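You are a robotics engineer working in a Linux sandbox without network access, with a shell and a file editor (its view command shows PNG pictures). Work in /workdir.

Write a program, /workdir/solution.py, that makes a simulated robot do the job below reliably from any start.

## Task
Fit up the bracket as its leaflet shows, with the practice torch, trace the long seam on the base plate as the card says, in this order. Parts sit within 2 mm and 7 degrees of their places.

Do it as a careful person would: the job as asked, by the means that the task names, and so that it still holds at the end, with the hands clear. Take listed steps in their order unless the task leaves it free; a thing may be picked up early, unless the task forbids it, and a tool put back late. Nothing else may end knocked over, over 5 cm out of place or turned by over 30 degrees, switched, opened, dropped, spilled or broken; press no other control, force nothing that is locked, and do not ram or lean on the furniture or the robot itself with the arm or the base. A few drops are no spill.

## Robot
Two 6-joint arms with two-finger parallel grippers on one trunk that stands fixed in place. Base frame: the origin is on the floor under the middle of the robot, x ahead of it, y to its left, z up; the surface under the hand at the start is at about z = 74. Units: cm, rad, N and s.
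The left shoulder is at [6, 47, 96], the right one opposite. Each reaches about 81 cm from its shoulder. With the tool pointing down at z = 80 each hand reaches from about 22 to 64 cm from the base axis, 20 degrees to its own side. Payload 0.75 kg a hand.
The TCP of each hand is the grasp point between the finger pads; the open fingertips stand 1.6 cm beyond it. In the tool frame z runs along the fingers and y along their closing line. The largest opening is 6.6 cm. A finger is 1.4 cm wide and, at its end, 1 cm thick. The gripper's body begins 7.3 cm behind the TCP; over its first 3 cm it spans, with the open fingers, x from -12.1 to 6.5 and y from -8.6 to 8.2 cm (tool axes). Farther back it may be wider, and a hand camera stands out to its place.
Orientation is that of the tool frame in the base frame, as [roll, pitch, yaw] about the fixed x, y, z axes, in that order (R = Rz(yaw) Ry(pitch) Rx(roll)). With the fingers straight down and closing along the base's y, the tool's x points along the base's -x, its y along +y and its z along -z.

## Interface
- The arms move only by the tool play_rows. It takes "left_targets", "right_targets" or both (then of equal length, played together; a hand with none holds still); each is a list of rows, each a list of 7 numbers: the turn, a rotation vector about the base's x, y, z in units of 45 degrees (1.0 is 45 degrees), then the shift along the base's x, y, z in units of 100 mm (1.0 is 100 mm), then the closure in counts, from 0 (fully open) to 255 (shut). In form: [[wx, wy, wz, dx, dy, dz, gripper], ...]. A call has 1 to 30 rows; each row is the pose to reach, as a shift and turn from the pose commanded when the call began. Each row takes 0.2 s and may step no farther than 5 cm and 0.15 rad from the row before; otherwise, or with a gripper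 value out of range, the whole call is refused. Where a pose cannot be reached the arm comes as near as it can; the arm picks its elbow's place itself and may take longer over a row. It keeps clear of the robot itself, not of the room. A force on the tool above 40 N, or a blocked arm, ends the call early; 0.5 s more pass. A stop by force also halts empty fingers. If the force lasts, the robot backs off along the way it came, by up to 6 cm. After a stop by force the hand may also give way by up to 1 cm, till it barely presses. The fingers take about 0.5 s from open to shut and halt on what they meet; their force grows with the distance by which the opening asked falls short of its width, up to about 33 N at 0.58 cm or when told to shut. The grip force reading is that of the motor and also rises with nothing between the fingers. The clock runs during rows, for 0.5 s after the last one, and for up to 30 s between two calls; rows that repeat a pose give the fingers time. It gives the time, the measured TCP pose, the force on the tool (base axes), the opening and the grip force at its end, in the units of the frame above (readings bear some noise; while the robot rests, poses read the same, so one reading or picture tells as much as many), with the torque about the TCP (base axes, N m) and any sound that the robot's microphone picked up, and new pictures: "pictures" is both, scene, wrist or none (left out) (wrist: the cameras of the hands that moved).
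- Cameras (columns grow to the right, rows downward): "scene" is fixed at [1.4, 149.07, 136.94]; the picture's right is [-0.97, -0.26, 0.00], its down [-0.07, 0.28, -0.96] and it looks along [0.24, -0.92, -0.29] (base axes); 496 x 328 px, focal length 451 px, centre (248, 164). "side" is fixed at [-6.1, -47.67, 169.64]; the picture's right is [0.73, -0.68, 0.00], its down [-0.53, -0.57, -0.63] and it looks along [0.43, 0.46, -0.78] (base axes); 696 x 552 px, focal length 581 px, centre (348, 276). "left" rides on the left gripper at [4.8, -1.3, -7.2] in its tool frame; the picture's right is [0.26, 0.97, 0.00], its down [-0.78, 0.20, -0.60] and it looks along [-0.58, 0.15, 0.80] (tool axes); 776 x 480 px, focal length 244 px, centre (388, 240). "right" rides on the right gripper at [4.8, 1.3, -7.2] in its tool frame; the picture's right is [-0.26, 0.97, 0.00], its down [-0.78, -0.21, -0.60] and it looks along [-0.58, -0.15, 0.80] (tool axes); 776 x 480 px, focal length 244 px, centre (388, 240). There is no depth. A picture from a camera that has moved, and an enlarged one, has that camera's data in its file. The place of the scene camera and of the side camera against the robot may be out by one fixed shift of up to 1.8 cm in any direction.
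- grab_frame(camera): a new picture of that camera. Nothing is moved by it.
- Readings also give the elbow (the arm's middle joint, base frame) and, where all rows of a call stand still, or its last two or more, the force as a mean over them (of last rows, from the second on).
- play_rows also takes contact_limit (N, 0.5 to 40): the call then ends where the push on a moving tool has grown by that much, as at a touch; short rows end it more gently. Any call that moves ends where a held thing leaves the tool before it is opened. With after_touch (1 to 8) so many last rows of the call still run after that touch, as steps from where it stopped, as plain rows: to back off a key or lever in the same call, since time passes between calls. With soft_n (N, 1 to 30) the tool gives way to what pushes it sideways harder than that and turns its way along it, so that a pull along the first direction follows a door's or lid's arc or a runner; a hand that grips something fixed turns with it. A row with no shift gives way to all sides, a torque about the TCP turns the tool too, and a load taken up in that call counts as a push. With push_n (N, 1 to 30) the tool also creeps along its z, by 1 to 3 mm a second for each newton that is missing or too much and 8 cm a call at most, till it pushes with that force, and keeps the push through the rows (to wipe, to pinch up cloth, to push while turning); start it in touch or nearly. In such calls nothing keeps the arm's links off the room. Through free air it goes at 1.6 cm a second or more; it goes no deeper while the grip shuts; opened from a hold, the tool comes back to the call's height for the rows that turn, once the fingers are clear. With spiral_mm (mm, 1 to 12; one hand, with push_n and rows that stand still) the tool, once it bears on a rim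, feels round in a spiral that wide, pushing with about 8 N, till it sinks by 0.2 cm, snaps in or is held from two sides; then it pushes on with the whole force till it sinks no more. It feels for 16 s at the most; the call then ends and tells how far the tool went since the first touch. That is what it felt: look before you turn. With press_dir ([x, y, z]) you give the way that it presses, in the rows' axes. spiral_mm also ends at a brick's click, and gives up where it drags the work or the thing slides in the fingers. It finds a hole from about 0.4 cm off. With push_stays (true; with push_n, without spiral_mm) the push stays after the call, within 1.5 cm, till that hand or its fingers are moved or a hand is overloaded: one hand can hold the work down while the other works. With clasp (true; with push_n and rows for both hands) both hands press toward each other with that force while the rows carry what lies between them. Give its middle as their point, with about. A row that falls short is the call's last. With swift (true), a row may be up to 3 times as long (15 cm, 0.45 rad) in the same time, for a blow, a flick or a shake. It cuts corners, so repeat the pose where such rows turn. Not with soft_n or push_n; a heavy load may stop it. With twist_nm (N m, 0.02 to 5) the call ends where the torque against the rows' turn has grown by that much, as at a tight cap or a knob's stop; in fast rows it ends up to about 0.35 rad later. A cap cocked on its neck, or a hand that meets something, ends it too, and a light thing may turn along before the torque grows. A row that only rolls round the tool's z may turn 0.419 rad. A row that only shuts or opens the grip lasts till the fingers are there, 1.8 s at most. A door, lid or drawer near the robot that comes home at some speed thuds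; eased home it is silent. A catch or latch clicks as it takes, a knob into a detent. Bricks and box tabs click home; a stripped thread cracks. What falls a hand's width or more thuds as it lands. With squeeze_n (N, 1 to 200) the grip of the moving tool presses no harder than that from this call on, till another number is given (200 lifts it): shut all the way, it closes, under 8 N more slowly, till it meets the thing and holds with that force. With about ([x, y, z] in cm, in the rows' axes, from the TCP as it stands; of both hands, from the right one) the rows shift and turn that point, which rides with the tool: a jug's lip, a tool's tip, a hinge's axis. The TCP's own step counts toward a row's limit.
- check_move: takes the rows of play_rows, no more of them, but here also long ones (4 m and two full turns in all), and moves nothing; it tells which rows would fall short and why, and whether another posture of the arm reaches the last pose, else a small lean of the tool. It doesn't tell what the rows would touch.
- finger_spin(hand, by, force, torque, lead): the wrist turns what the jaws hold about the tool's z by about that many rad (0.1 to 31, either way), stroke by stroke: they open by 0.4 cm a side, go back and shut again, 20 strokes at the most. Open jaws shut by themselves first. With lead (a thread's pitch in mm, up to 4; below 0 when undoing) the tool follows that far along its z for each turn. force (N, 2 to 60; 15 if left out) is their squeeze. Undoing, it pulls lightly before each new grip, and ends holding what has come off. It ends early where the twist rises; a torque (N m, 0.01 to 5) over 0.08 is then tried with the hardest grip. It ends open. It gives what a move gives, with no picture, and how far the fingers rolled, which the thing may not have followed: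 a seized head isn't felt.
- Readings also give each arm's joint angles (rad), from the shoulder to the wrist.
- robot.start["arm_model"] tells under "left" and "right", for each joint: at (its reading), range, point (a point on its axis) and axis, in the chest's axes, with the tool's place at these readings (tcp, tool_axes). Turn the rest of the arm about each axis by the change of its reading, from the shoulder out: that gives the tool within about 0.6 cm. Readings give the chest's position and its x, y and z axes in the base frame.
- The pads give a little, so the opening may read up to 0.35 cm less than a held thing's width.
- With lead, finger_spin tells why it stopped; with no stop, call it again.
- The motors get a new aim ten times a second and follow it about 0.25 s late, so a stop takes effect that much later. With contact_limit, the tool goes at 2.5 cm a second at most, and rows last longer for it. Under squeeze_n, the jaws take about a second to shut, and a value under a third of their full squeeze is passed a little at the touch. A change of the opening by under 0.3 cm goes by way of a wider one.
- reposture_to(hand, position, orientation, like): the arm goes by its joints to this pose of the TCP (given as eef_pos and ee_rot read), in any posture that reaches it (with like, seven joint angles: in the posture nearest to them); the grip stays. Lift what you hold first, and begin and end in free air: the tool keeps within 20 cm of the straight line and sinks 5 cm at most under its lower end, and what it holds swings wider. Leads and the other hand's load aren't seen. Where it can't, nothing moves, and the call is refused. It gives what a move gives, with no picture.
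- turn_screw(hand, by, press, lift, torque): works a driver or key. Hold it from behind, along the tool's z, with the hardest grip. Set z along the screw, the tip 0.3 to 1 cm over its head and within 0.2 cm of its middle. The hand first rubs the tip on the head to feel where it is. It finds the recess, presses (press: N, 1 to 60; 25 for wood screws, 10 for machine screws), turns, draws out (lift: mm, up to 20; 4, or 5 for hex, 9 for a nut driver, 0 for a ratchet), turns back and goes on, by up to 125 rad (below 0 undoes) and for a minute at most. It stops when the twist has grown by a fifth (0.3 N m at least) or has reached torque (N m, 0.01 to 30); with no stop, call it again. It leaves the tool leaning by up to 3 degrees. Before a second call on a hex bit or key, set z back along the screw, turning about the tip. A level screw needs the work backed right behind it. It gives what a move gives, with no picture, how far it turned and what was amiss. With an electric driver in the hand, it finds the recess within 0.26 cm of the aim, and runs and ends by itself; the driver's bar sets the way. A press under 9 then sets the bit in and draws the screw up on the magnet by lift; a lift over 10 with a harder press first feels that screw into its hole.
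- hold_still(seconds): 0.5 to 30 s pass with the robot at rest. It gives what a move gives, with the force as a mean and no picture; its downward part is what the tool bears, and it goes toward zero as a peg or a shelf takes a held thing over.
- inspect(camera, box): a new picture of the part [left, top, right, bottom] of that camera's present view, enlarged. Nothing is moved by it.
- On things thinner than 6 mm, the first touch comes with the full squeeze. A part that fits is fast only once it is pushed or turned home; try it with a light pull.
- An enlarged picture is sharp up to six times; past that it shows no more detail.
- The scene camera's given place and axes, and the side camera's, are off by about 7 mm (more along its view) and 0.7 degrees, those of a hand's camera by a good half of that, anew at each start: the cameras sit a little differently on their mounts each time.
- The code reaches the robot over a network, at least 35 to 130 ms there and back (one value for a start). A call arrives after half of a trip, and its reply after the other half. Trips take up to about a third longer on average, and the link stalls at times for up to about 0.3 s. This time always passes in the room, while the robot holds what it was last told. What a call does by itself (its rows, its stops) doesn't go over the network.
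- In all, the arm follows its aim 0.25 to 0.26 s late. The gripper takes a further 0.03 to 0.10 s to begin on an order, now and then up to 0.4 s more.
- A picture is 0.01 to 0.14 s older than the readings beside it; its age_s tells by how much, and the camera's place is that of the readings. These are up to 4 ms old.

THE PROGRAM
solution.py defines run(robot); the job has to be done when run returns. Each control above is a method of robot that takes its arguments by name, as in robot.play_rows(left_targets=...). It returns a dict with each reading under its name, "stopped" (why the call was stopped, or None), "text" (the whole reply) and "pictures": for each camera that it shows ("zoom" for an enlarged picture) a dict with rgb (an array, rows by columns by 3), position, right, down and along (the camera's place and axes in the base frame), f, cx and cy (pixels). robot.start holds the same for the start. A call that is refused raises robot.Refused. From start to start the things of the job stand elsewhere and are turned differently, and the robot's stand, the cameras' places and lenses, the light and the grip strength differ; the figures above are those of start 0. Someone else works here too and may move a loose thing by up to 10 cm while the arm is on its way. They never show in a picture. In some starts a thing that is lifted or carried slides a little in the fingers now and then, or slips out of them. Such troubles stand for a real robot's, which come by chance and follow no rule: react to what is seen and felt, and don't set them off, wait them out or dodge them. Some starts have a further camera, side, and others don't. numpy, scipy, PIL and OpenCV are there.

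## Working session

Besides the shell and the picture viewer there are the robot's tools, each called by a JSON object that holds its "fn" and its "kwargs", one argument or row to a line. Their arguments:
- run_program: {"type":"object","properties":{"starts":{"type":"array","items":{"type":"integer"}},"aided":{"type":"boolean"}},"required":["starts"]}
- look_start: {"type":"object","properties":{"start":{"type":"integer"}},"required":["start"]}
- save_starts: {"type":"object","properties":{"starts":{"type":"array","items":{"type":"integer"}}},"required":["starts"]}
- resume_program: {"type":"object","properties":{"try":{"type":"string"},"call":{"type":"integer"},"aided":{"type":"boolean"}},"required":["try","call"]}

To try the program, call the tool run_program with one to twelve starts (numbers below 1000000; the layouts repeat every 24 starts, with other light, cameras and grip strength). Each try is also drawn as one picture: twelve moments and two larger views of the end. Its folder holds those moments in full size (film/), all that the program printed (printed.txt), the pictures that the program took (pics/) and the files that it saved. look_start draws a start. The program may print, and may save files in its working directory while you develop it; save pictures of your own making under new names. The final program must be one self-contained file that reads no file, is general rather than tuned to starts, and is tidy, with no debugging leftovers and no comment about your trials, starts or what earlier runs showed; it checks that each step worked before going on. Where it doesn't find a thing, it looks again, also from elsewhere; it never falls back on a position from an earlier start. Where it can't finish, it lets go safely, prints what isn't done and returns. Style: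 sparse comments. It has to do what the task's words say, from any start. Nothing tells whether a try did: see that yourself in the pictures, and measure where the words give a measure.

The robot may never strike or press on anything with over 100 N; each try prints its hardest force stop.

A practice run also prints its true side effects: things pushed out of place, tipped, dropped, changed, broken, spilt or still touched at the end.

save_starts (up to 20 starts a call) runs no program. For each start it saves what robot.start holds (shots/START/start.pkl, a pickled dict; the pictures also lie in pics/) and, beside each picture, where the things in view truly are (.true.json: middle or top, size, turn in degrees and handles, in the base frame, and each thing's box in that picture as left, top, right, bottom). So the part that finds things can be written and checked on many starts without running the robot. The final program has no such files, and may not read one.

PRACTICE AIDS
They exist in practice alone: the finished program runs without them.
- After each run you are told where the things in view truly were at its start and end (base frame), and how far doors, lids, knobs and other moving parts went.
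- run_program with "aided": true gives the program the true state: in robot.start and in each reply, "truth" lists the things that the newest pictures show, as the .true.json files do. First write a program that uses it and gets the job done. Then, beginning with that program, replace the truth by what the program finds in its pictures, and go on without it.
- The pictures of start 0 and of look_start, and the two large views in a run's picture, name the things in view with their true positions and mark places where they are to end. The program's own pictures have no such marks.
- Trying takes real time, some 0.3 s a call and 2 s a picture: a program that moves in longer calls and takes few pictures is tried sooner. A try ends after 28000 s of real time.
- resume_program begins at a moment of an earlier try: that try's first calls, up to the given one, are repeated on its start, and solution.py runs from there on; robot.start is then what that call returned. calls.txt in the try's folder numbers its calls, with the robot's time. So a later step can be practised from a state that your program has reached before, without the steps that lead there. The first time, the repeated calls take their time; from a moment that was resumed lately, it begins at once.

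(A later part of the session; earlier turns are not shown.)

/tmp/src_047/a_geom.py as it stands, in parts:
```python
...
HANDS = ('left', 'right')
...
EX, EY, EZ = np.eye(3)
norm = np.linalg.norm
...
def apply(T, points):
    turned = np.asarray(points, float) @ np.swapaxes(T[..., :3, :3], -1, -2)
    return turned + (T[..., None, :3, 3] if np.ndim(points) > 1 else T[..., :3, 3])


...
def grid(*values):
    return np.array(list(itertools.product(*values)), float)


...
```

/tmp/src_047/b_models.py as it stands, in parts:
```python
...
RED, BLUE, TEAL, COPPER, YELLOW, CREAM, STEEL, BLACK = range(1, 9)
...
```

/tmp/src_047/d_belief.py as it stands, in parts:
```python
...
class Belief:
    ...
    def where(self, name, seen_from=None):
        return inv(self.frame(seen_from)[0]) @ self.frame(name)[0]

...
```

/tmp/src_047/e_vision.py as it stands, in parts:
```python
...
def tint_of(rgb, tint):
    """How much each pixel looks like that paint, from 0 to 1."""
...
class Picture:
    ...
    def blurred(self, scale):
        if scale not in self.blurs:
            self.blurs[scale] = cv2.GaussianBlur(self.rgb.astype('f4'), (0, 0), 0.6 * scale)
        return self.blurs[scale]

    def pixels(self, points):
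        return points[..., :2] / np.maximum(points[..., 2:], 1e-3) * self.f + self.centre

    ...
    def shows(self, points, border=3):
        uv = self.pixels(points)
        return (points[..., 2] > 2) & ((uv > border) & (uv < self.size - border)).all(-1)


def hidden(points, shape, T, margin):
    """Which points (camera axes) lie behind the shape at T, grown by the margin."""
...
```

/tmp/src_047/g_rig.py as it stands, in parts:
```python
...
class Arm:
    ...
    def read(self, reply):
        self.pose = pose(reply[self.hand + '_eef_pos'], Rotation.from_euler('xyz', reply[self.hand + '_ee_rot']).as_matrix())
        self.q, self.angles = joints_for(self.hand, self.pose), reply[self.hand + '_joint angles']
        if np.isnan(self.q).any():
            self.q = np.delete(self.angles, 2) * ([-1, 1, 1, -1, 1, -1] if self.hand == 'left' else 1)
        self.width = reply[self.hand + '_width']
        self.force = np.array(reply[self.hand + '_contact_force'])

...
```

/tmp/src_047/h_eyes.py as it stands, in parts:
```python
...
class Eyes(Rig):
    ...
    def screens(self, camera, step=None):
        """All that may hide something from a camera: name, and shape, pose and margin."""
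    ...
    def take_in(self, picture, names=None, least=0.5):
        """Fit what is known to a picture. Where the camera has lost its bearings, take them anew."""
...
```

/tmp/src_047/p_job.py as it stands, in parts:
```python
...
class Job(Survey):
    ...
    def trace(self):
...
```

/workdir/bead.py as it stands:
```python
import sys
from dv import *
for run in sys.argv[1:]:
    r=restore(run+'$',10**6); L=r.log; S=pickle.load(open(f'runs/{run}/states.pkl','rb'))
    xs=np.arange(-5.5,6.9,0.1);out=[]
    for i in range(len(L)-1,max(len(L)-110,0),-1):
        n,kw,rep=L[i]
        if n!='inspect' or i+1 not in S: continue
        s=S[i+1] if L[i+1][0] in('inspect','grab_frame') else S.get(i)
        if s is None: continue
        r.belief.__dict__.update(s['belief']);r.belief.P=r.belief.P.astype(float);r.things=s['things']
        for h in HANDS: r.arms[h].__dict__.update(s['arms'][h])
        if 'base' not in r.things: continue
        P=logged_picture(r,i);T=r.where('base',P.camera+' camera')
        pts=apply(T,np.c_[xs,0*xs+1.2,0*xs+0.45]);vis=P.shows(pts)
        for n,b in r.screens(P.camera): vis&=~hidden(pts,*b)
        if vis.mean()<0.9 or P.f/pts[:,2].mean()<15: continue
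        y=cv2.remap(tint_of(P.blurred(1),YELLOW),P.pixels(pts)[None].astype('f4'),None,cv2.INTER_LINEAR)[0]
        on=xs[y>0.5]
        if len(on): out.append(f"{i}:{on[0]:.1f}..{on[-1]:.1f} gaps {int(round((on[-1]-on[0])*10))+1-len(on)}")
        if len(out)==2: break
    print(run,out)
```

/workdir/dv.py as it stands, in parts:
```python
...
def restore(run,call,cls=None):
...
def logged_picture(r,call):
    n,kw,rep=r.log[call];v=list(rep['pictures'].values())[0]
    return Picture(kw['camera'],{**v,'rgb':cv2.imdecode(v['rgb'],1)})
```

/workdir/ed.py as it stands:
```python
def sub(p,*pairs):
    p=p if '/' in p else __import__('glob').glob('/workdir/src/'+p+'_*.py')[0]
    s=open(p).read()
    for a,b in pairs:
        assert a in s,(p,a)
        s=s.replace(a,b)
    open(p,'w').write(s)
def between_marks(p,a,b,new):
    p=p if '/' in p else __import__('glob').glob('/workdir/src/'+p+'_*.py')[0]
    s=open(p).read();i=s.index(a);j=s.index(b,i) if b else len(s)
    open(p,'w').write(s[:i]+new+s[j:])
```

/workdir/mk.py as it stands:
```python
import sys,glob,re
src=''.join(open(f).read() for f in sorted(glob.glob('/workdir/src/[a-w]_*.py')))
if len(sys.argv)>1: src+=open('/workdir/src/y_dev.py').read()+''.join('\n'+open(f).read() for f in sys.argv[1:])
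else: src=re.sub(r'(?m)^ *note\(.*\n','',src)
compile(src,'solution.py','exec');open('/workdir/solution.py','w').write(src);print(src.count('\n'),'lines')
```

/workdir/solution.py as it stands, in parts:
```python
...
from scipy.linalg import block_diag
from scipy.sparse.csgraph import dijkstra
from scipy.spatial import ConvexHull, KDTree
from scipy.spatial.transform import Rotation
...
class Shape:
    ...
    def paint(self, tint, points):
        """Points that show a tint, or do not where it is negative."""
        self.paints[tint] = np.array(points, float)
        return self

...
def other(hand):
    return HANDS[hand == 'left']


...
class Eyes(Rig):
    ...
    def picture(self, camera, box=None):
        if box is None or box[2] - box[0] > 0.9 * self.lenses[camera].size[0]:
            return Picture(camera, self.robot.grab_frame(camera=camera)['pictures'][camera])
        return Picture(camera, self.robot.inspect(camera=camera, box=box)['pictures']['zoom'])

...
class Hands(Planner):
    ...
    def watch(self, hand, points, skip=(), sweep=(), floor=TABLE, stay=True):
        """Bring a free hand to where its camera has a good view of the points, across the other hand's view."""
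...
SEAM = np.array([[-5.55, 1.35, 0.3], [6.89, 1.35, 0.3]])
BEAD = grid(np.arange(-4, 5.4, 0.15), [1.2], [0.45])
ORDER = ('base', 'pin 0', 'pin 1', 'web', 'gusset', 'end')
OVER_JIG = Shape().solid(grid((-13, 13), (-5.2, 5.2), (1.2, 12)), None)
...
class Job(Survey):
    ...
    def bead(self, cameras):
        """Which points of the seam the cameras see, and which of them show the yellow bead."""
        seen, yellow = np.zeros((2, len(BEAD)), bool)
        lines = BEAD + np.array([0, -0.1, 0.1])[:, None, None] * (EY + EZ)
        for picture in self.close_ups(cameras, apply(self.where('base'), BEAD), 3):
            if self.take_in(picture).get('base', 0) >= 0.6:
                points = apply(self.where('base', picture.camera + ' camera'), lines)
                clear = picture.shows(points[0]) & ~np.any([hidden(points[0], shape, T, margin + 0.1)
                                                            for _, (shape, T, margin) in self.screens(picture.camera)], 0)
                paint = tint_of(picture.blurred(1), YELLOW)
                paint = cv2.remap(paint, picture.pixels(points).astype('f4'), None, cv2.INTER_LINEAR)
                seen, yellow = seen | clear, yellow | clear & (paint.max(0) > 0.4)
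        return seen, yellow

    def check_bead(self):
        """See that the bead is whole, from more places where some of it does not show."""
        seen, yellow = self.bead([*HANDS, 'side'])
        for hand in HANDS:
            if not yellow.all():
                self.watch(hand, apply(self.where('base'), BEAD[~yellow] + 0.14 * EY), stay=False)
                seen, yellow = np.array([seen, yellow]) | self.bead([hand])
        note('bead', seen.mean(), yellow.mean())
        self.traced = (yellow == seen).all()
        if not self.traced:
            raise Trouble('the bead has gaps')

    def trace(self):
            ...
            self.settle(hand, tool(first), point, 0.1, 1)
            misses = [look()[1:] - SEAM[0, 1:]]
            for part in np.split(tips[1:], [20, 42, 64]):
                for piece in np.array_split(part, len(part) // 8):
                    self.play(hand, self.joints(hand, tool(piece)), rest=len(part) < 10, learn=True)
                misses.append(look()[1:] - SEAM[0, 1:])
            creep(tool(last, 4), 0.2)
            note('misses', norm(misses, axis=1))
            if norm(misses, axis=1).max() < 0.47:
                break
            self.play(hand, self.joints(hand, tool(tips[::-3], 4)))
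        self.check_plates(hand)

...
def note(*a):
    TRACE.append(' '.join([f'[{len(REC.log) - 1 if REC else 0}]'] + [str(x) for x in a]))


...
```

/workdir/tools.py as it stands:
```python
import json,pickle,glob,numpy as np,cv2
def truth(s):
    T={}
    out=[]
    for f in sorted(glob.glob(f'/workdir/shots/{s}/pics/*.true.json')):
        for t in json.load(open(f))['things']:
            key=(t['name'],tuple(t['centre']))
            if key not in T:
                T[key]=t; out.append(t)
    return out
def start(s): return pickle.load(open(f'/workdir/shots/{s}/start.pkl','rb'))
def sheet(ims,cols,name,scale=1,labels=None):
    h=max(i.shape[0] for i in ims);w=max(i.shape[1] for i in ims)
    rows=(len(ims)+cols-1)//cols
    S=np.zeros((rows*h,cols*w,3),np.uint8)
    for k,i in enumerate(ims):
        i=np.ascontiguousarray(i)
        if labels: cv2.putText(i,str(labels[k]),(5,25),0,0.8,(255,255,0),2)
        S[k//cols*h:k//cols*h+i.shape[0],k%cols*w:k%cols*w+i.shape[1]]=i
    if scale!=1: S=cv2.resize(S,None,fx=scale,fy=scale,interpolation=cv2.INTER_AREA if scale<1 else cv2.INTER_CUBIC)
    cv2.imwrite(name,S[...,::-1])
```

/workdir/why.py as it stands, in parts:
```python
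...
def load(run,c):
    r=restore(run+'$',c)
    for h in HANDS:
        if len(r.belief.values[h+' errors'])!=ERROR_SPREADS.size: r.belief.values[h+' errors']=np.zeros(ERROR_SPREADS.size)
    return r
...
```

{"fn": "run_program", "kwargs": {
  "starts": [177,201,187,195],
  "aided": true
}}

```text
start 177: the program ran to its end; ended at 1329 s after 636 calls; force stops 0; side effects: none; picture: runs/049_start177/film.png
truly, at the start (base frame, cm): base plate middle [40.6, 12.8, 76.7], turned -89.0 degrees; web plate middle [62.1, 13.2, 77.9], turned -89.0 degrees; small gusset middle [51.6, 16.2, 77.5], turned 1.0 degrees; end plate middle [52.2, 9.8, 78.2], turned 1.0 degrees; red lock pin middle [46.9, 22.9, 77.4], turned -65.0 degrees; red lock pin middle [30.8, 1.3, 76.2], turned -108.0 degrees; practice torch middle [56.8, -32.4, 75.5], turned -91.0 degrees; cream parts board middle [50.1, 13.0, 75.7], turned -89.0 degrees
truly, at the end (base frame, cm): base plate middle [56.6, -14.0, 77.1], turned -90.0 degrees; web plate middle [58.3, -13.5, 80.1], turned -90.0 degrees; small gusset middle [56.1, -8.1, 79.7], turned 0.0 degrees; end plate middle [56.7, -21.1, 80.4], turned 0.0 degrees; red lock pin middle [56.6, -4.3, 77.7], turned -20.0 degrees; red lock pin middle [56.6, -23.7, 77.6], turned -160.0 degrees; practice torch middle [39.8, -16.4, 75.5], turned -1.0 degrees; teal mailer left inner wall middle [43.6, -63.4, 74.1], turned to -0.0 degrees (shut 90.0, open 0.0)
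truly, parts that move: teal mailer left inner wall turns from 90 (shut) to 0 (open) degrees: -0 at the start, -0 to -0 on the way, -0 at the end; teal mailer left wall top turns from 90 (shut) to 0 (open) degrees: -0 at the start, -0 to -0 on the way, -0 at the end; teal mailer left back ear turns from 90 (shut) to 0 (open) degrees: 0 at the start, 0 to 0 on the way, 0 at the end; teal mailer left lid wing turns from 90 (shut) to 0 (open) degrees: 0 at the start, 0 to 0 on the way, 0 at the end; teal mailer left outer wall turns from 90 (shut) to 0 (open) degrees: -0 at the start, -0 to -0 on the way, -0 at the end

start 201: the program ran to its end; ended at 1162 s after 534 calls; force stops 0; side effects: none; picture: runs/049_start201/film.png
truly, at the start (base frame, cm): base plate middle [40.6, 12.8, 76.7], turned -89.0 degrees; web plate middle [62.1, 13.2, 77.9], turned -89.0 degrees; small gusset middle [51.6, 16.2, 77.5], turned 1.0 degrees; end plate middle [52.2, 9.8, 78.2], turned 1.0 degrees; red lock pin middle [46.9, 22.9, 77.4], turned -65.0 degrees; red lock pin middle [30.8, 1.3, 76.2], turned -108.0 degrees; practice torch middle [56.8, -32.4, 75.5], turned -91.0 degrees; cream parts board middle [50.1, 13.0, 75.7], turned -89.0 degrees
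truly, at the end (base frame, cm): base plate middle [56.6, -14.0, 77.1], turned -90.0 degrees; web plate middle [58.3, -13.6, 80.1], turned -90.0 degrees; small gusset middle [56.1, -8.2, 79.7], turned 0.0 degrees; end plate middle [56.7, -21.1, 80.4], turned 0.0 degrees; red lock pin middle [56.6, -4.3, 77.7], turned -149.0 degrees; red lock pin middle [56.6, -23.7, 77.6], turned -81.0 degrees; practice torch middle [39.7, -16.7, 75.5], turned 0.0 degrees; teal mailer left inner wall middle [43.6, -63.4, 74.1], turned to -0.0 degrees (shut 90.0, open 0.0)
truly, parts that move: teal mailer left inner wall turns from 90 (shut) to 0 (open) degrees: -0 at the start, -0 to -0 on the way, -0 at the end; teal mailer left wall top turns from 90 (shut) to 0 (open) degrees: -0 at the start, -0 to -0 on the way, -0 at the end; teal mailer left back ear turns from 90 (shut) to 0 (open) degrees: 0 at the start, 0 to 0 on the way, 0 at the end; teal mailer left outer wall turns from 90 (shut) to 0 (open) degrees: -0 at the start, -0 to -0 on the way, -0 at the end; teal mailer left lid wing turns from 90 (shut) to 0 (open) degrees: 0 at the start, 0 to 0 on the way, 0 at the end

start 187: the program ran to its end; ended at 1336 s after 608 calls; force stops 0; side effects: none; picture: runs/049_start187/film.png
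truly, at the start (base frame, cm): base plate middle [39.4, -16.7, 74.9], turned -176.0 degrees; web plate middle [60.0, 15.0, 77.9], turned -84.0 degrees; small gusset middle [49.3, 17.1, 77.5], turned 6.0 degrees; end plate middle [50.4, 10.8, 78.2], turned 6.0 degrees; red lock pin middle [65.7, 14.9, 74.9], turned -83.0 degrees; red lock pin middle [30.9, -23.9, 76.2], turned 176.0 degrees; practice torch middle [32.3, -49.7, 75.5], turned 143.0 degrees; teal mailer left inner wall middle [38.6, -63.4, 74.1], turned to -0.0 degrees (shut 90.0, open 0.0); torch run card middle [74.8, -41.7, 87.3], turned -84.0 degrees
truly, at the end (base frame, cm): base plate middle [51.7, -14.0, 77.1], turned -90.0 degrees; web plate middle [53.3, -13.5, 80.1], turned -90.0 degrees; small gusset middle [51.1, -8.2, 79.7], turned 0.0 degrees; end plate middle [51.7, -21.0, 80.4], turned 0.0 degrees; red lock pin middle [51.6, -4.3, 77.6], turned -104.0 degrees; red lock pin middle [51.6, -23.7, 77.6], turned -149.0 degrees; practice torch middle [32.3, -49.9, 75.5], turned 144.0 degrees; teal mailer left inner wall middle [38.6, -63.4, 74.1], turned to -0.0 degrees (shut 90.0, open 0.0)
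truly, parts that move: teal mailer left inner wall turns from 90 (shut) to 0 (open) degrees: -0 at the start, -0 to -0 on the way, -0 at the end; teal mailer left wall top turns from 90 (shut) to 0 (open) degrees: -0 at the start, -0 to -0 on the way, -0 at the end; teal mailer left back ear turns from 90 (shut) to 0 (open) degrees: 0 at the start, 0 to 0 on the way, 0 at the end; teal mailer left lid wing turns from 90 (shut) to 0 (open) degrees: 0 at the start, 0 to 0 on the way, 0 at the end; teal mailer left outer wall turns from 90 (shut) to 0 (open) degrees: -0 at the start, -0 to -0 on the way, -0 at the end; teal mailer left front ear turns from 90 (shut) to 0 (open) degrees: -0 at the start, -0 to -0 on the way, -0 at the end; teal mailer back wall turns from 90 (shut) to 0 (open) degrees: -0 at the start, -0 to -0 on the way, -0 at the end; teal mailer lid turns from 90 (shut) to 0 (open) degrees: -0 at the start, -0 to -0 on the way, -0 at the end

start 195: the program ran to its end; ended at 842 s after 430 calls; force stops 0; side effects: none; picture: runs/049_start195/film.png
truly, at the start (base frame, cm): base plate middle [35.7, 23.4, 76.7], turned -81.0 degrees; web plate middle [56.9, 26.7, 77.9], turned -81.0 degrees; small gusset middle [46.1, 28.2, 77.5], turned 9.0 degrees; end plate middle [47.5, 22.0, 78.2], turned 9.0 degrees; red lock pin middle [56.0, 15.4, 77.4], turned -164.0 degrees; red lock pin middle [27.4, -0.6, 76.2], turned -39.0 degrees; practice torch middle [42.5, -39.1, 75.5], turned -165.0 degrees; cream parts board middle [45.1, 24.8, 75.7], turned -81.0 degrees; leaflet middle [76.0, 18.1, 87.3], turned -94.0 degrees; torch run card middle [69.3, -27.1, 87.3], turned -73.0 degrees
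truly, at the end (base frame, cm): base plate middle [46.7, -4.1, 77.1], turned -90.0 degrees; web plate middle [48.3, -3.7, 80.1], turned -90.0 degrees; small gusset middle [46.1, 1.7, 79.7], turned 0.0 degrees; end plate middle [46.7, -11.1, 80.4], turned 0.0 degrees; red lock pin middle [46.6, 5.7, 77.7], turned -178.0 degrees; red lock pin middle [46.6, -13.7, 77.7], turned 10.0 degrees; practice torch middle [42.6, -39.2, 75.5], turned -159.0 degrees; teal mailer left inner wall middle [33.6, -53.4, 74.1], turned to -0.0 degrees (shut 90.0, open 0.0); teal mailer left wall top middle [33.6, -56.5, 74.1], turned to -0.0 degrees (shut 90.0, open 0.0); cream parts board middle [45.1, 24.8, 75.7], turned -81.0 degrees; teal mailer left outer wall middle [33.6, -59.7, 74.1], turned to -0.0 degrees (shut 90.0, open 0.0); teal mailer left back ear middle [41.5, -60.8, 74.1], turned to 0.0 degrees (shut 90.0, open 0.0); teal mailer left front ear middle [25.7, -60.8, 74.1], turned to -0.0 degrees (shut 90.0, open 0.0); teal mailer left lid wing middle [49.6, -61.7, 74.1], turned to 0.0 degrees (shut 90.0, open 0.0)
truly, parts that move: teal mailer left inner wall turns from 90 (shut) to 0 (open) degrees: -0 at the start, -0 to -0 on the way, -0 at the end; teal mailer left wall top turns from 90 (shut) to 0 (open) degrees: -0 at the start, -0 to -0 on the way, -0 at the end; teal mailer left outer wall turns from 90 (shut) to 0 (open) degrees: -0 at the start, -0 to -0 on the way, -0 at the end; teal mailer left back ear turns from 90 (shut) to 0 (open) degrees: 0 at the start, 0 to 0 on the way, 0 at the end; teal mailer left front ear turns from 90 (shut) to 0 (open) degrees: -0 at the start, -0 to -0 on the way, -0 at the end; teal mailer left lid wing turns from 90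 (shut) to 0 (open) degrees: 0 at the start, 0 to 0 on the way, 0 at the end; teal mailer back wall turns from 90 (shut) to 0 (open) degrees: -0 at the start, -0 to -0 on the way, -0 at the end; teal mailer lid turns from 90 (shut) to 0 (open) degrees: -0 at the start, -0 to -0 on the way, -0 at the end
```

```bash
cd /workdir && cp -r src /tmp/src_049 && python3 sm.py 049 2>&1 | cut -c1-400; cat runs/049_*/printed.txt | head -5; python3 bead.py $(ls runs | grep ^049) 2>&1 | cut -c1-120; python3 mk.py && cp solution.py /tmp/final_c.py && python3 /tmp/unused.py; awk 'length>130' solution.py | wc -l; diff /tmp/final_b.py solution.py
```

```text
start177 misstorch |59 base passR |114 pin 0 snap |160 pin 1 snap |207 web passR |268 gusset passR |333 end passR |394 seam passL slid tip0.29 passR bead1.0/0.96 !537 Troublebead has gaps |547 seam tip0.33 bead1.0/1.0 cpu395
start187 missbase,pin0,pin1 misspin1 |84 base STOP !102 Lostbase |124 base |168 pin 0 snap |207 pin 1 passR passL snap |315 web |361 gusset slid passR |426 end STOP !436 Lostend |455 end passR |514 seam slid tip0.31 bead1.0/1.0 cpu377
start195 misspin1 |57 base |94 pin 0 snap |137 pin 0 snap |185 web |230 gusset |274 end passR |334 seam slid tip0.44 bead1.0/1.0 cpu210
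start201 misstorch |64 base passR |119 pin 0 snap |162 pin 1 snap |208 web passR slid |267 gusset passR |329 end passR |390 seam passL tip0.34 passR bead1.0/1.0 cpu365
049_start177 ['633:-4.2..5.5 gaps 0', '530:-4.2..5.5 gaps 4']
049_start187 ['605:-4.2..5.5 gaps 0', '567:-4.2..5.5 gaps 0']
049_start195 ['427:-4.1..5.5 gaps 0']
049_start201 ['531:-4.2..5.5 gaps 2', '465:-4.1..1.5 gaps 5']
2593 lines
long []
["        print('Stopped:', trouble)", "        print('Not done:', ', '.join(job.undone()))"]
0
1501,1502c1501,1502
<         """Poses in the air for a handover, and each hand's cost for each grasp there."""
<         rng = np.random.default_rng(0)
---
>         """Poses in free air for a handover, and each hand's cost for each grasp there."""
>         kind, obstacles, rng = kind_of(name), self.scenery([name]), np.random.default_rng(0)
1506c1506,1509
<         places = pose(spots, turns) @ pose(-np.array(CENTRE_OF_MASS[kind_of(name)]))
---
>         places = pose(spots, turns) @ pose(-np.array(CENTRE_OF_MASS[kind]))
>         for _ in range(8):
>             near = distances(apply(places, SKINS[kind][::len(SKINS[kind]) // 60 + 1]), obstacles, 5).min(1) < 4
>             places[near, 2, 3] += 2
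1510c1513
<             place, grasp = np.nonzero((along[:, 2] < 0.1) & (along[:, 1] * np.sign(SHOULDER[hand][1]) < 0.2))
---
>             place, grasp = np.nonzero((along[:, 2] < 0.1) & (along[:, 1] * np.sign(SHOULDER[hand][1]) < 0.2) & ~near[:, None])
1512,1513c1515,1518
<             low = apply(tools, PALM[hand].corners)[..., 2].min(1) < TABLE + 10
<             costs[h, place, grasp] = strain(hand, joints_for(hand, backed(tools, BACK_OFF / 2)), kind_of(name)) + 3 * low
---
>             palms, cost = apply(tools, PALM[hand].corners), strain(hand, joints_for(hand, backed(tools, BACK_OFF / 2)), kind)
>             low = np.isfinite(cost) & (palms[..., 2].min(1) < TABLE + 10)
>             cost[low] += np.where(distances(palms[low], obstacles, 4).min(1) > 3, 3, np.inf)
>             costs[h, place, grasp] = cost
```

```bash
cd /workdir && cat > /tmp/q5.py <<'E'
import pickle,cv2,numpy as np
T=[]
for run,calls in (('049_start177',(528,529,530)),('049_start201',(529,530,531))):
    L=pickle.load(open(f'/workdir/runs/{run}/log.pkl','rb')); row=[]
    for c in calls:
        p=list(L[c][2]['pictures'].values())
        im=cv2.imdecode(p[0]['rgb'],1)[...,::-1] if p else np.zeros((400,600,3),'u1')
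        im=cv2.resize(np.ascontiguousarray(im),(620,420)); cv2.putText(im,f'{run} {c}',(4,18),0,0.6,(0,255,255),2); row.append(im)
    T.append(np.hstack(row))
cv2.imwrite('/tmp/a.png',np.vstack(T))
E
python3 /tmp/q5.py; grep -h "\] tip\|misses\|\] bead" runs/049_start177/trace.txt runs/049_start201/trace.txt | cut -c1-60 | tr '\n' ' '
```

```text
[439] tip [-3.27 -3.39  2.55] [443] tip [-3.76 -0.12  1.88] [447] tip [-4.58  0.34  0.71] [457] tip [-4.85  1.12  0.49] [462] tip [-1.97  1.16  0.46] [467] tip [1.56 1.26 0.46] [472] tip [5.08 1.24 0.45] [476] tip [6.3  1.24 0.45] [477] misses [0.29 0.25 0.18 0.19 0.19] [537] bead 1.0 0.9682539682539683 [568] tip [-3.16 -2.23  3.49] [572] tip [-4.3  -0.28  1.66] [576] tip [-4.51  0.58  0.97] [582] tip [-4.91  1.12  0.39] [587] tip [-1.9   1.21  0.43] [592] tip [1.64 1.09 0.44] [597] tip [4.96 1.22 0.4 ] [601] tip [6.41 1.06 0.46] [602] misses [0.25 0.19 0.29 0.17 0.33] [634] bead 1.0 1.0 [437] tip [-3.04 -2.4   3.64] [441] tip [-4.24 -0.18  1.67] [445] tip [-4.7   0.3   0.42] [456] tip [-4.87  1.23  0.42] [461] tip [-1.83  1.17  0.59] [466] tip [1.4  1.27 0.46] [471] tip [4.91 1.23 0.45] [475] tip [6.22 1.23 0.45] [476] misses [0.17 0.34 0.18 0.19 0.19] [532] bead 1.0 1.0 
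```

View /tmp/a.png

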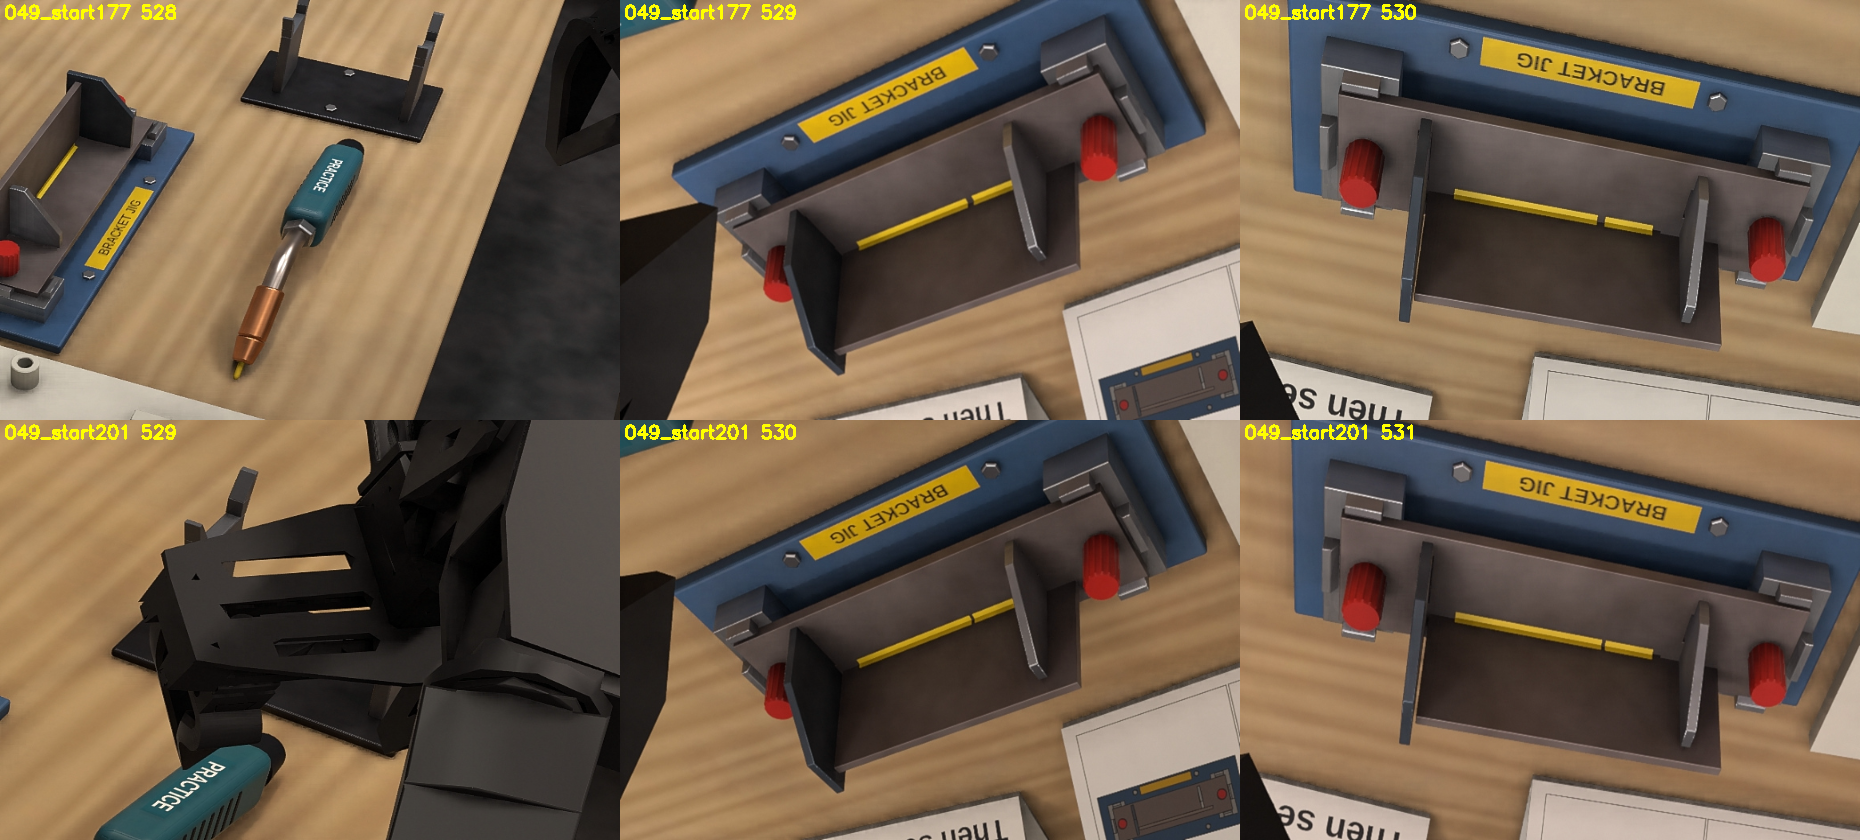

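```bash
cd /workdir && cat > /tmp/q6.py <<'E'
import sys,re; sys.path.insert(0,'/workdir')
from dv import *
import dv
dv.note=lambda *a:None
B=grid(np.arange(-4,5.4,0.05),[1.2],[0.45]); OUT=[]
for run in sys.argv[2:]:
    r=restore(run+'$',10**6); L=r.log; S=pickle.load(open(f'/workdir/runs/{run}/states.pkl','rb'))
    tr=open(f'/workdir/runs/{run}/trace.txt').read(); todo=[]
    for m in re.finditer(r'\[(\d+)\] bead ',tr): todo+=[(i,'fin') for i in range(int(m[1])-2,int(m[1])+1)]
    for m in re.finditer(r'\[(\d+)\] misses ',tr): todo+=[(i,'pass') for i in range(int(m[1])+1,int(m[1])+3)]
    for i,tag in sorted(todo):
        if L[i][0] not in('inspect','grab_frame') or i not in S: continue
        s=S[i]
        r.belief.__dict__.update(copy.deepcopy(s['belief']));r.belief.P=r.belief.P.astype(float);r.things=s['things']
        for h in HANDS: r.arms[h].__dict__.update(s['arms'][h])
        P=logged_picture(r,i); share=r.take_in(P).get('base',0)
        pts=apply(r.where('base',P.camera+' camera'),B+np.array([0,-0.1,0.1])[:,None,None]*(EY+EZ))
        clear=P.shows(pts[0])&~np.any([hidden(pts[0],sh,T,mg+0.1) for _,(sh,T,mg) in r.screens(P.camera)],0)
        y=cv2.remap(tint_of(P.blurred(1),YELLOW),P.pixels(pts).astype('f4'),None,cv2.INTER_LINEAR)
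        OUT.append((run,i,tag,P.camera,share,clear,y,norm(np.diff(P.pixels(pts[0]),axis=0),axis=1).mean()*20))
pickle.dump(OUT,open(sys.argv[1],'wb'))
E
R=($(ls runs | grep -E "^04[679]")); (timeout 150 python3 /tmp/q6.py /tmp/p1.pkl ${R[@]:0:12} > /tmp/o1 2>&1 &  timeout 150 python3 /tmp/q6.py /tmp/p2.pkl ${R[@]:12:12} > /tmp/o2 2>&1; wait); tail -3 /tmp/o1 /tmp/o2; cat > /tmp/q7.py <<'E'
import pickle,numpy as np,cv2
O=pickle.load(open('/tmp/p1.pkl','rb'))+pickle.load(open('/tmp/p2.pkl','rb')); rows=[]
O=[o for o in O if o[5].sum()>20]
for run,i,tag,cam,share,clear,y,res in O:
    p=y.max(0).clip(0,1); im=np.zeros((len(p),3)); im[:]=p[:,None]*255; im[~clear]*=[1,0.3,0.3]; im[~clear,0]=np.maximum(im[~clear,0],90)
    im=cv2.resize(im[None].astype('u1'),(376,13),interpolation=cv2.INTER_NEAREST); lab=np.zeros((13,230,3),'u1')
    cv2.putText(lab,f'{run[1:3]}_{run[9:]} {i} {tag} {cam} {share:.2f} {res:.0f}',(0,10),0,0.38,(0,255,255),1)
    rows.append(np.vstack([np.hstack([lab,im]),np.zeros((2,606,3),'u1')]))
while len(rows)%2: rows.append(0*rows[0])
n=len(rows)//2; cv2.imwrite('/tmp/a.png',np.hstack([np.vstack(rows[:n]),np.vstack(rows[n:])])); print(len(O))
E
python3 /tmp/q7.py; grep -n -A6 "^def tint_of" src/*.py
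```

```text
33
src/e_vision.py:9:def tint_of(rgb, tint):
src/e_vision.py-10-    """How much each pixel looks like that paint, from 0 to 1."""
src/e_vision.py-11-    r, g, b = np.moveaxis(np.log(rgb + 4.0), -1, 0)
src/e_vision.py-12-    if tint == RED:
src/e_vision.py-13-        return ramp(r - 2 * g + b, 0.2, 0.6) * ramp(r - g, 0.25, 0.5) * ramp(r, 3.2, 3.6)
src/e_vision.py-14-    if tint == BLUE:
src/e_vision.py-15-        return ramp(b - r, 0.05, 0.45) * ramp(b - g, 0.04, 0.16)
tail: option used in invalid context -- 3
```

View /tmp/a.png

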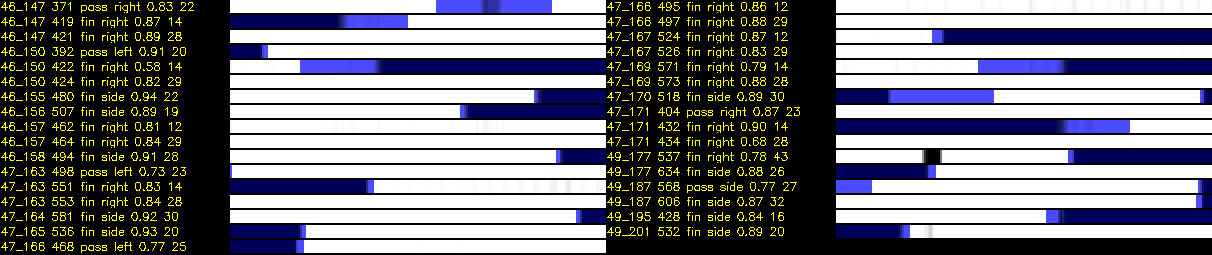

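```bash
cd /workdir && sed -i "s/ or i not in S: continue/: continue/; s/s=S\[i\]$/s=S[min(k for k in S if k>=i)]/; s/range(int(m\[1\])+1,int(m\[1\])+3)/range(int(m[1])+1,int(m[1])+2)/" /tmp/q6.py && R=($(ls runs | grep -E "^04[679]")); (timeout 150 python3 /tmp/q6.py /tmp/p1.pkl ${R[@]:0:12} > /tmp/o1 2>&1 &  timeout 150 python3 /tmp/q6.py /tmp/p2.pkl ${R[@]:12:12} > /tmp/o2 2>&1; wait); cat /tmp/o1 /tmp/o2 | tail -n 5; python3 /tmp/q7.py; sed -n 16,22p src/e_vision.py
```

```text
88
    if tint == TEAL:
        return ramp(g - r, 0.05, 0.45) * ramp(b - g, 0.25, 0.12)
    if tint == COPPER:
        return ramp(r - g, 0.38, 0.6) * ramp(g - b, 0.2, 0.4)
    if tint == YELLOW:
        return ramp(g - b, 0.65, 1.1) * ramp(r - g, 0.5, 0.35)
    if tint == STEEL:
```

View /tmp/a.png

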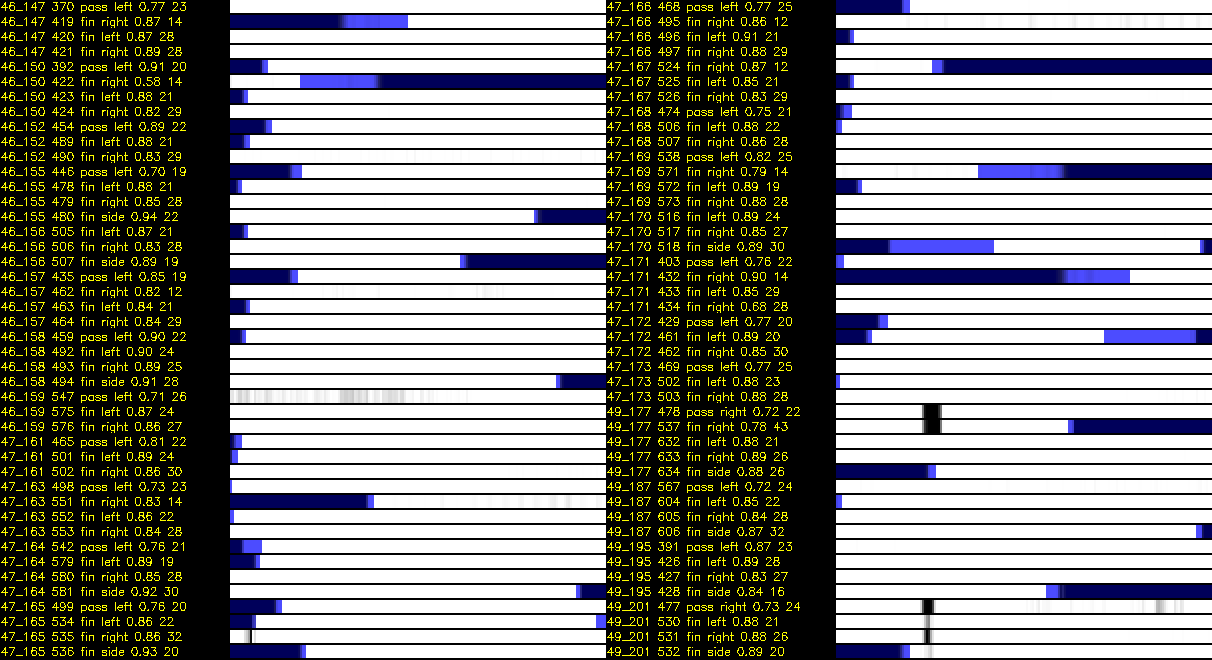

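```bash
cd /workdir && cat > /tmp/e1.py <<'E'
import sys; sys.path.insert(0,'/workdir')
from ed import *
sub('a',('from scipy.sparse.csgraph import dijkstra\n','from scipy.ndimage import grey_closing\nfrom scipy.sparse.csgraph import dijkstra\n'))
sub('p',('''BEAD = grid(np.arange(-4, 5.4, 0.15), [1.2], [0.45])
''','''BEAD = grid(np.arange(-4, 5.32, 0.05), [1.2], [0.45])
# What a picture shows of a point of the bead; where pictures differ, the later one in this row counts.
UNSEEN, BARE, LAID, NICKED = range(4)
'''),
('''        """Which points of the seam the cameras see, and which of them show the yellow bead."""
        seen, yellow = np.zeros((2, len(BEAD)), bool)
''','''        """What the cameras show of each point of the yellow bead. A nick is a short gap with bead on both sides."""
        states = np.full(len(BEAD), UNSEEN)
'''),
('''                paint = cv2.remap(paint, picture.pixels(points).astype('f4'), None, cv2.INTER_LINEAR)
                seen, yellow = seen | clear, yellow | clear & (paint.max(0) > 0.4)
        return seen, yellow
''','''                paint = cv2.remap(paint, picture.pixels(points).astype('f4'), None, cv2.INTER_LINEAR).max(0)
                shown = np.select([~clear, grey_closing(paint, 15) - paint > 0.35, paint > 0.4], [UNSEEN, NICKED, LAID], BARE)
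                states = np.maximum(states, shown)
        return states
'''),
('''        seen, yellow = self.bead([*HANDS, 'side'])
        for hand in HANDS:
            if not yellow.all():
                self.watch(hand, apply(self.where('base'), BEAD[~yellow] + 0.14 * EY), stay=False)
                seen, yellow = np.array([seen, yellow]) | self.bead([hand])
        note('bead', seen.mean(), yellow.mean())
        self.traced = (yellow == seen).all()
''','''        states = self.bead([*HANDS, 'side'])
        for hand in HANDS:
            if states.min() < LAID:
                self.watch(hand, apply(self.where('base'), BEAD[states < LAID][::3] + 0.14 * EY), stay=False)
                states = np.maximum(states, self.bead([hand]))
        note('bead', (states > UNSEEN).mean(), (states == LAID).mean())
        self.traced = BARE not in states and NICKED not in states
'''),
('''            if norm(misses, axis=1).max() < 0.47:
''','''            if norm(misses, axis=1).max() < 0.47 and NICKED not in self.bead([other(hand)]):
'''))
E
python3 /tmp/e1.py && cat > /tmp/q8.py <<'E'
import sys; sys.path.insert(0,'/workdir')
from dv import *
import dv
dv.note=lambda *a:print('   ',*a) if a[0]=='bead' else None
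O=pickle.load(open('/tmp/p1.pkl','rb'))+pickle.load(open('/tmp/p2.pkl','rb'))
D=sorted((round(float(((grey_closing(y.max(0),15)-y.max(0))*c).max()),2),run[1:3]+run[9:],i,cam) for run,i,tag,cam,sh,c,y,res in O)
print(D[-13:])
for run,calls in (('049_start201',(530,531,532)),('049_start201',(477,)),('047_start165',(534,535,536)),('049_start195',(426,427,428)),('046_start159',(547,))):
    S=pickle.load(open(f'/workdir/runs/{run}/states.pkl','rb')); r=restore(run+'$',min(k for k in S if k>=calls[0]))
    r.close_ups=lambda *a:[logged_picture(r,c) for c in calls]; r.watch=lambda h,p,**k:print('watch',h,p.shape)
    st=r.bead(None); print(run,calls,np.bincount(st,minlength=4),NICKED in st)
    try: r.check_bead(); print('    whole',r.traced)
    except Trouble as t: print('    ',t)
E
timeout 120 python3 /tmp/q8.py; python3 mk.py && cp solution.py /tmp/final_d.py && python3 /tmp/unused.py
```

```text
[(0.04, '46150', 422, 'right'), (0.04, '47167', 524, 'right'), (0.05, '46157', 462, 'right'), (0.06, '47166', 495, 'right'), (0.08, '47163', 551, 'right'), (0.16, '46159', 547, 'left'), (0.19, '49201', 532, 'side'), (0.47, '49201', 530, 'left'), (0.94, '47165', 535, 'right'), (0.99, '49201', 531, 'right'), (1.0, '49177', 478, 'right'), (1.0, '49177', 537, 'right'), (1.0, '49201', 477, 'right')]
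049_start201 (530, 531, 532) [  0   0 184   3] True
    bead 1.0 0.9786096256684492
     the bead has gaps
049_start201 (477,) [  0   0 181   6] True
    bead 1.0 0.9679144385026738
     the bead has gaps
047_start165 (534, 535, 536) [  0   0 186   1] True
    bead 1.0 0.9893048128342246
     the bead has gaps
049_start195 (426, 427, 428) [  0   0 187   0] False
    bead 1.0 1.0
    whole True
046_start159 (547,) [  0   0 187   0] False
    bead 1.0 1.0
    whole True
2597 lines
long []
["        print('Stopped:', trouble)", "        print('Not done:', ', '.join(job.undone()))"]
```

```bash
cd /workdir; cmp solution.py /tmp/final_d.py && echo same; wc -l solution.py; python3 -c "import ast;ast.parse(open('solution.py').read())"; ls runs | tail -5
```

```text
same
2597 solution.py
048_start185
049_start177
049_start187
049_start195
049_start201
```

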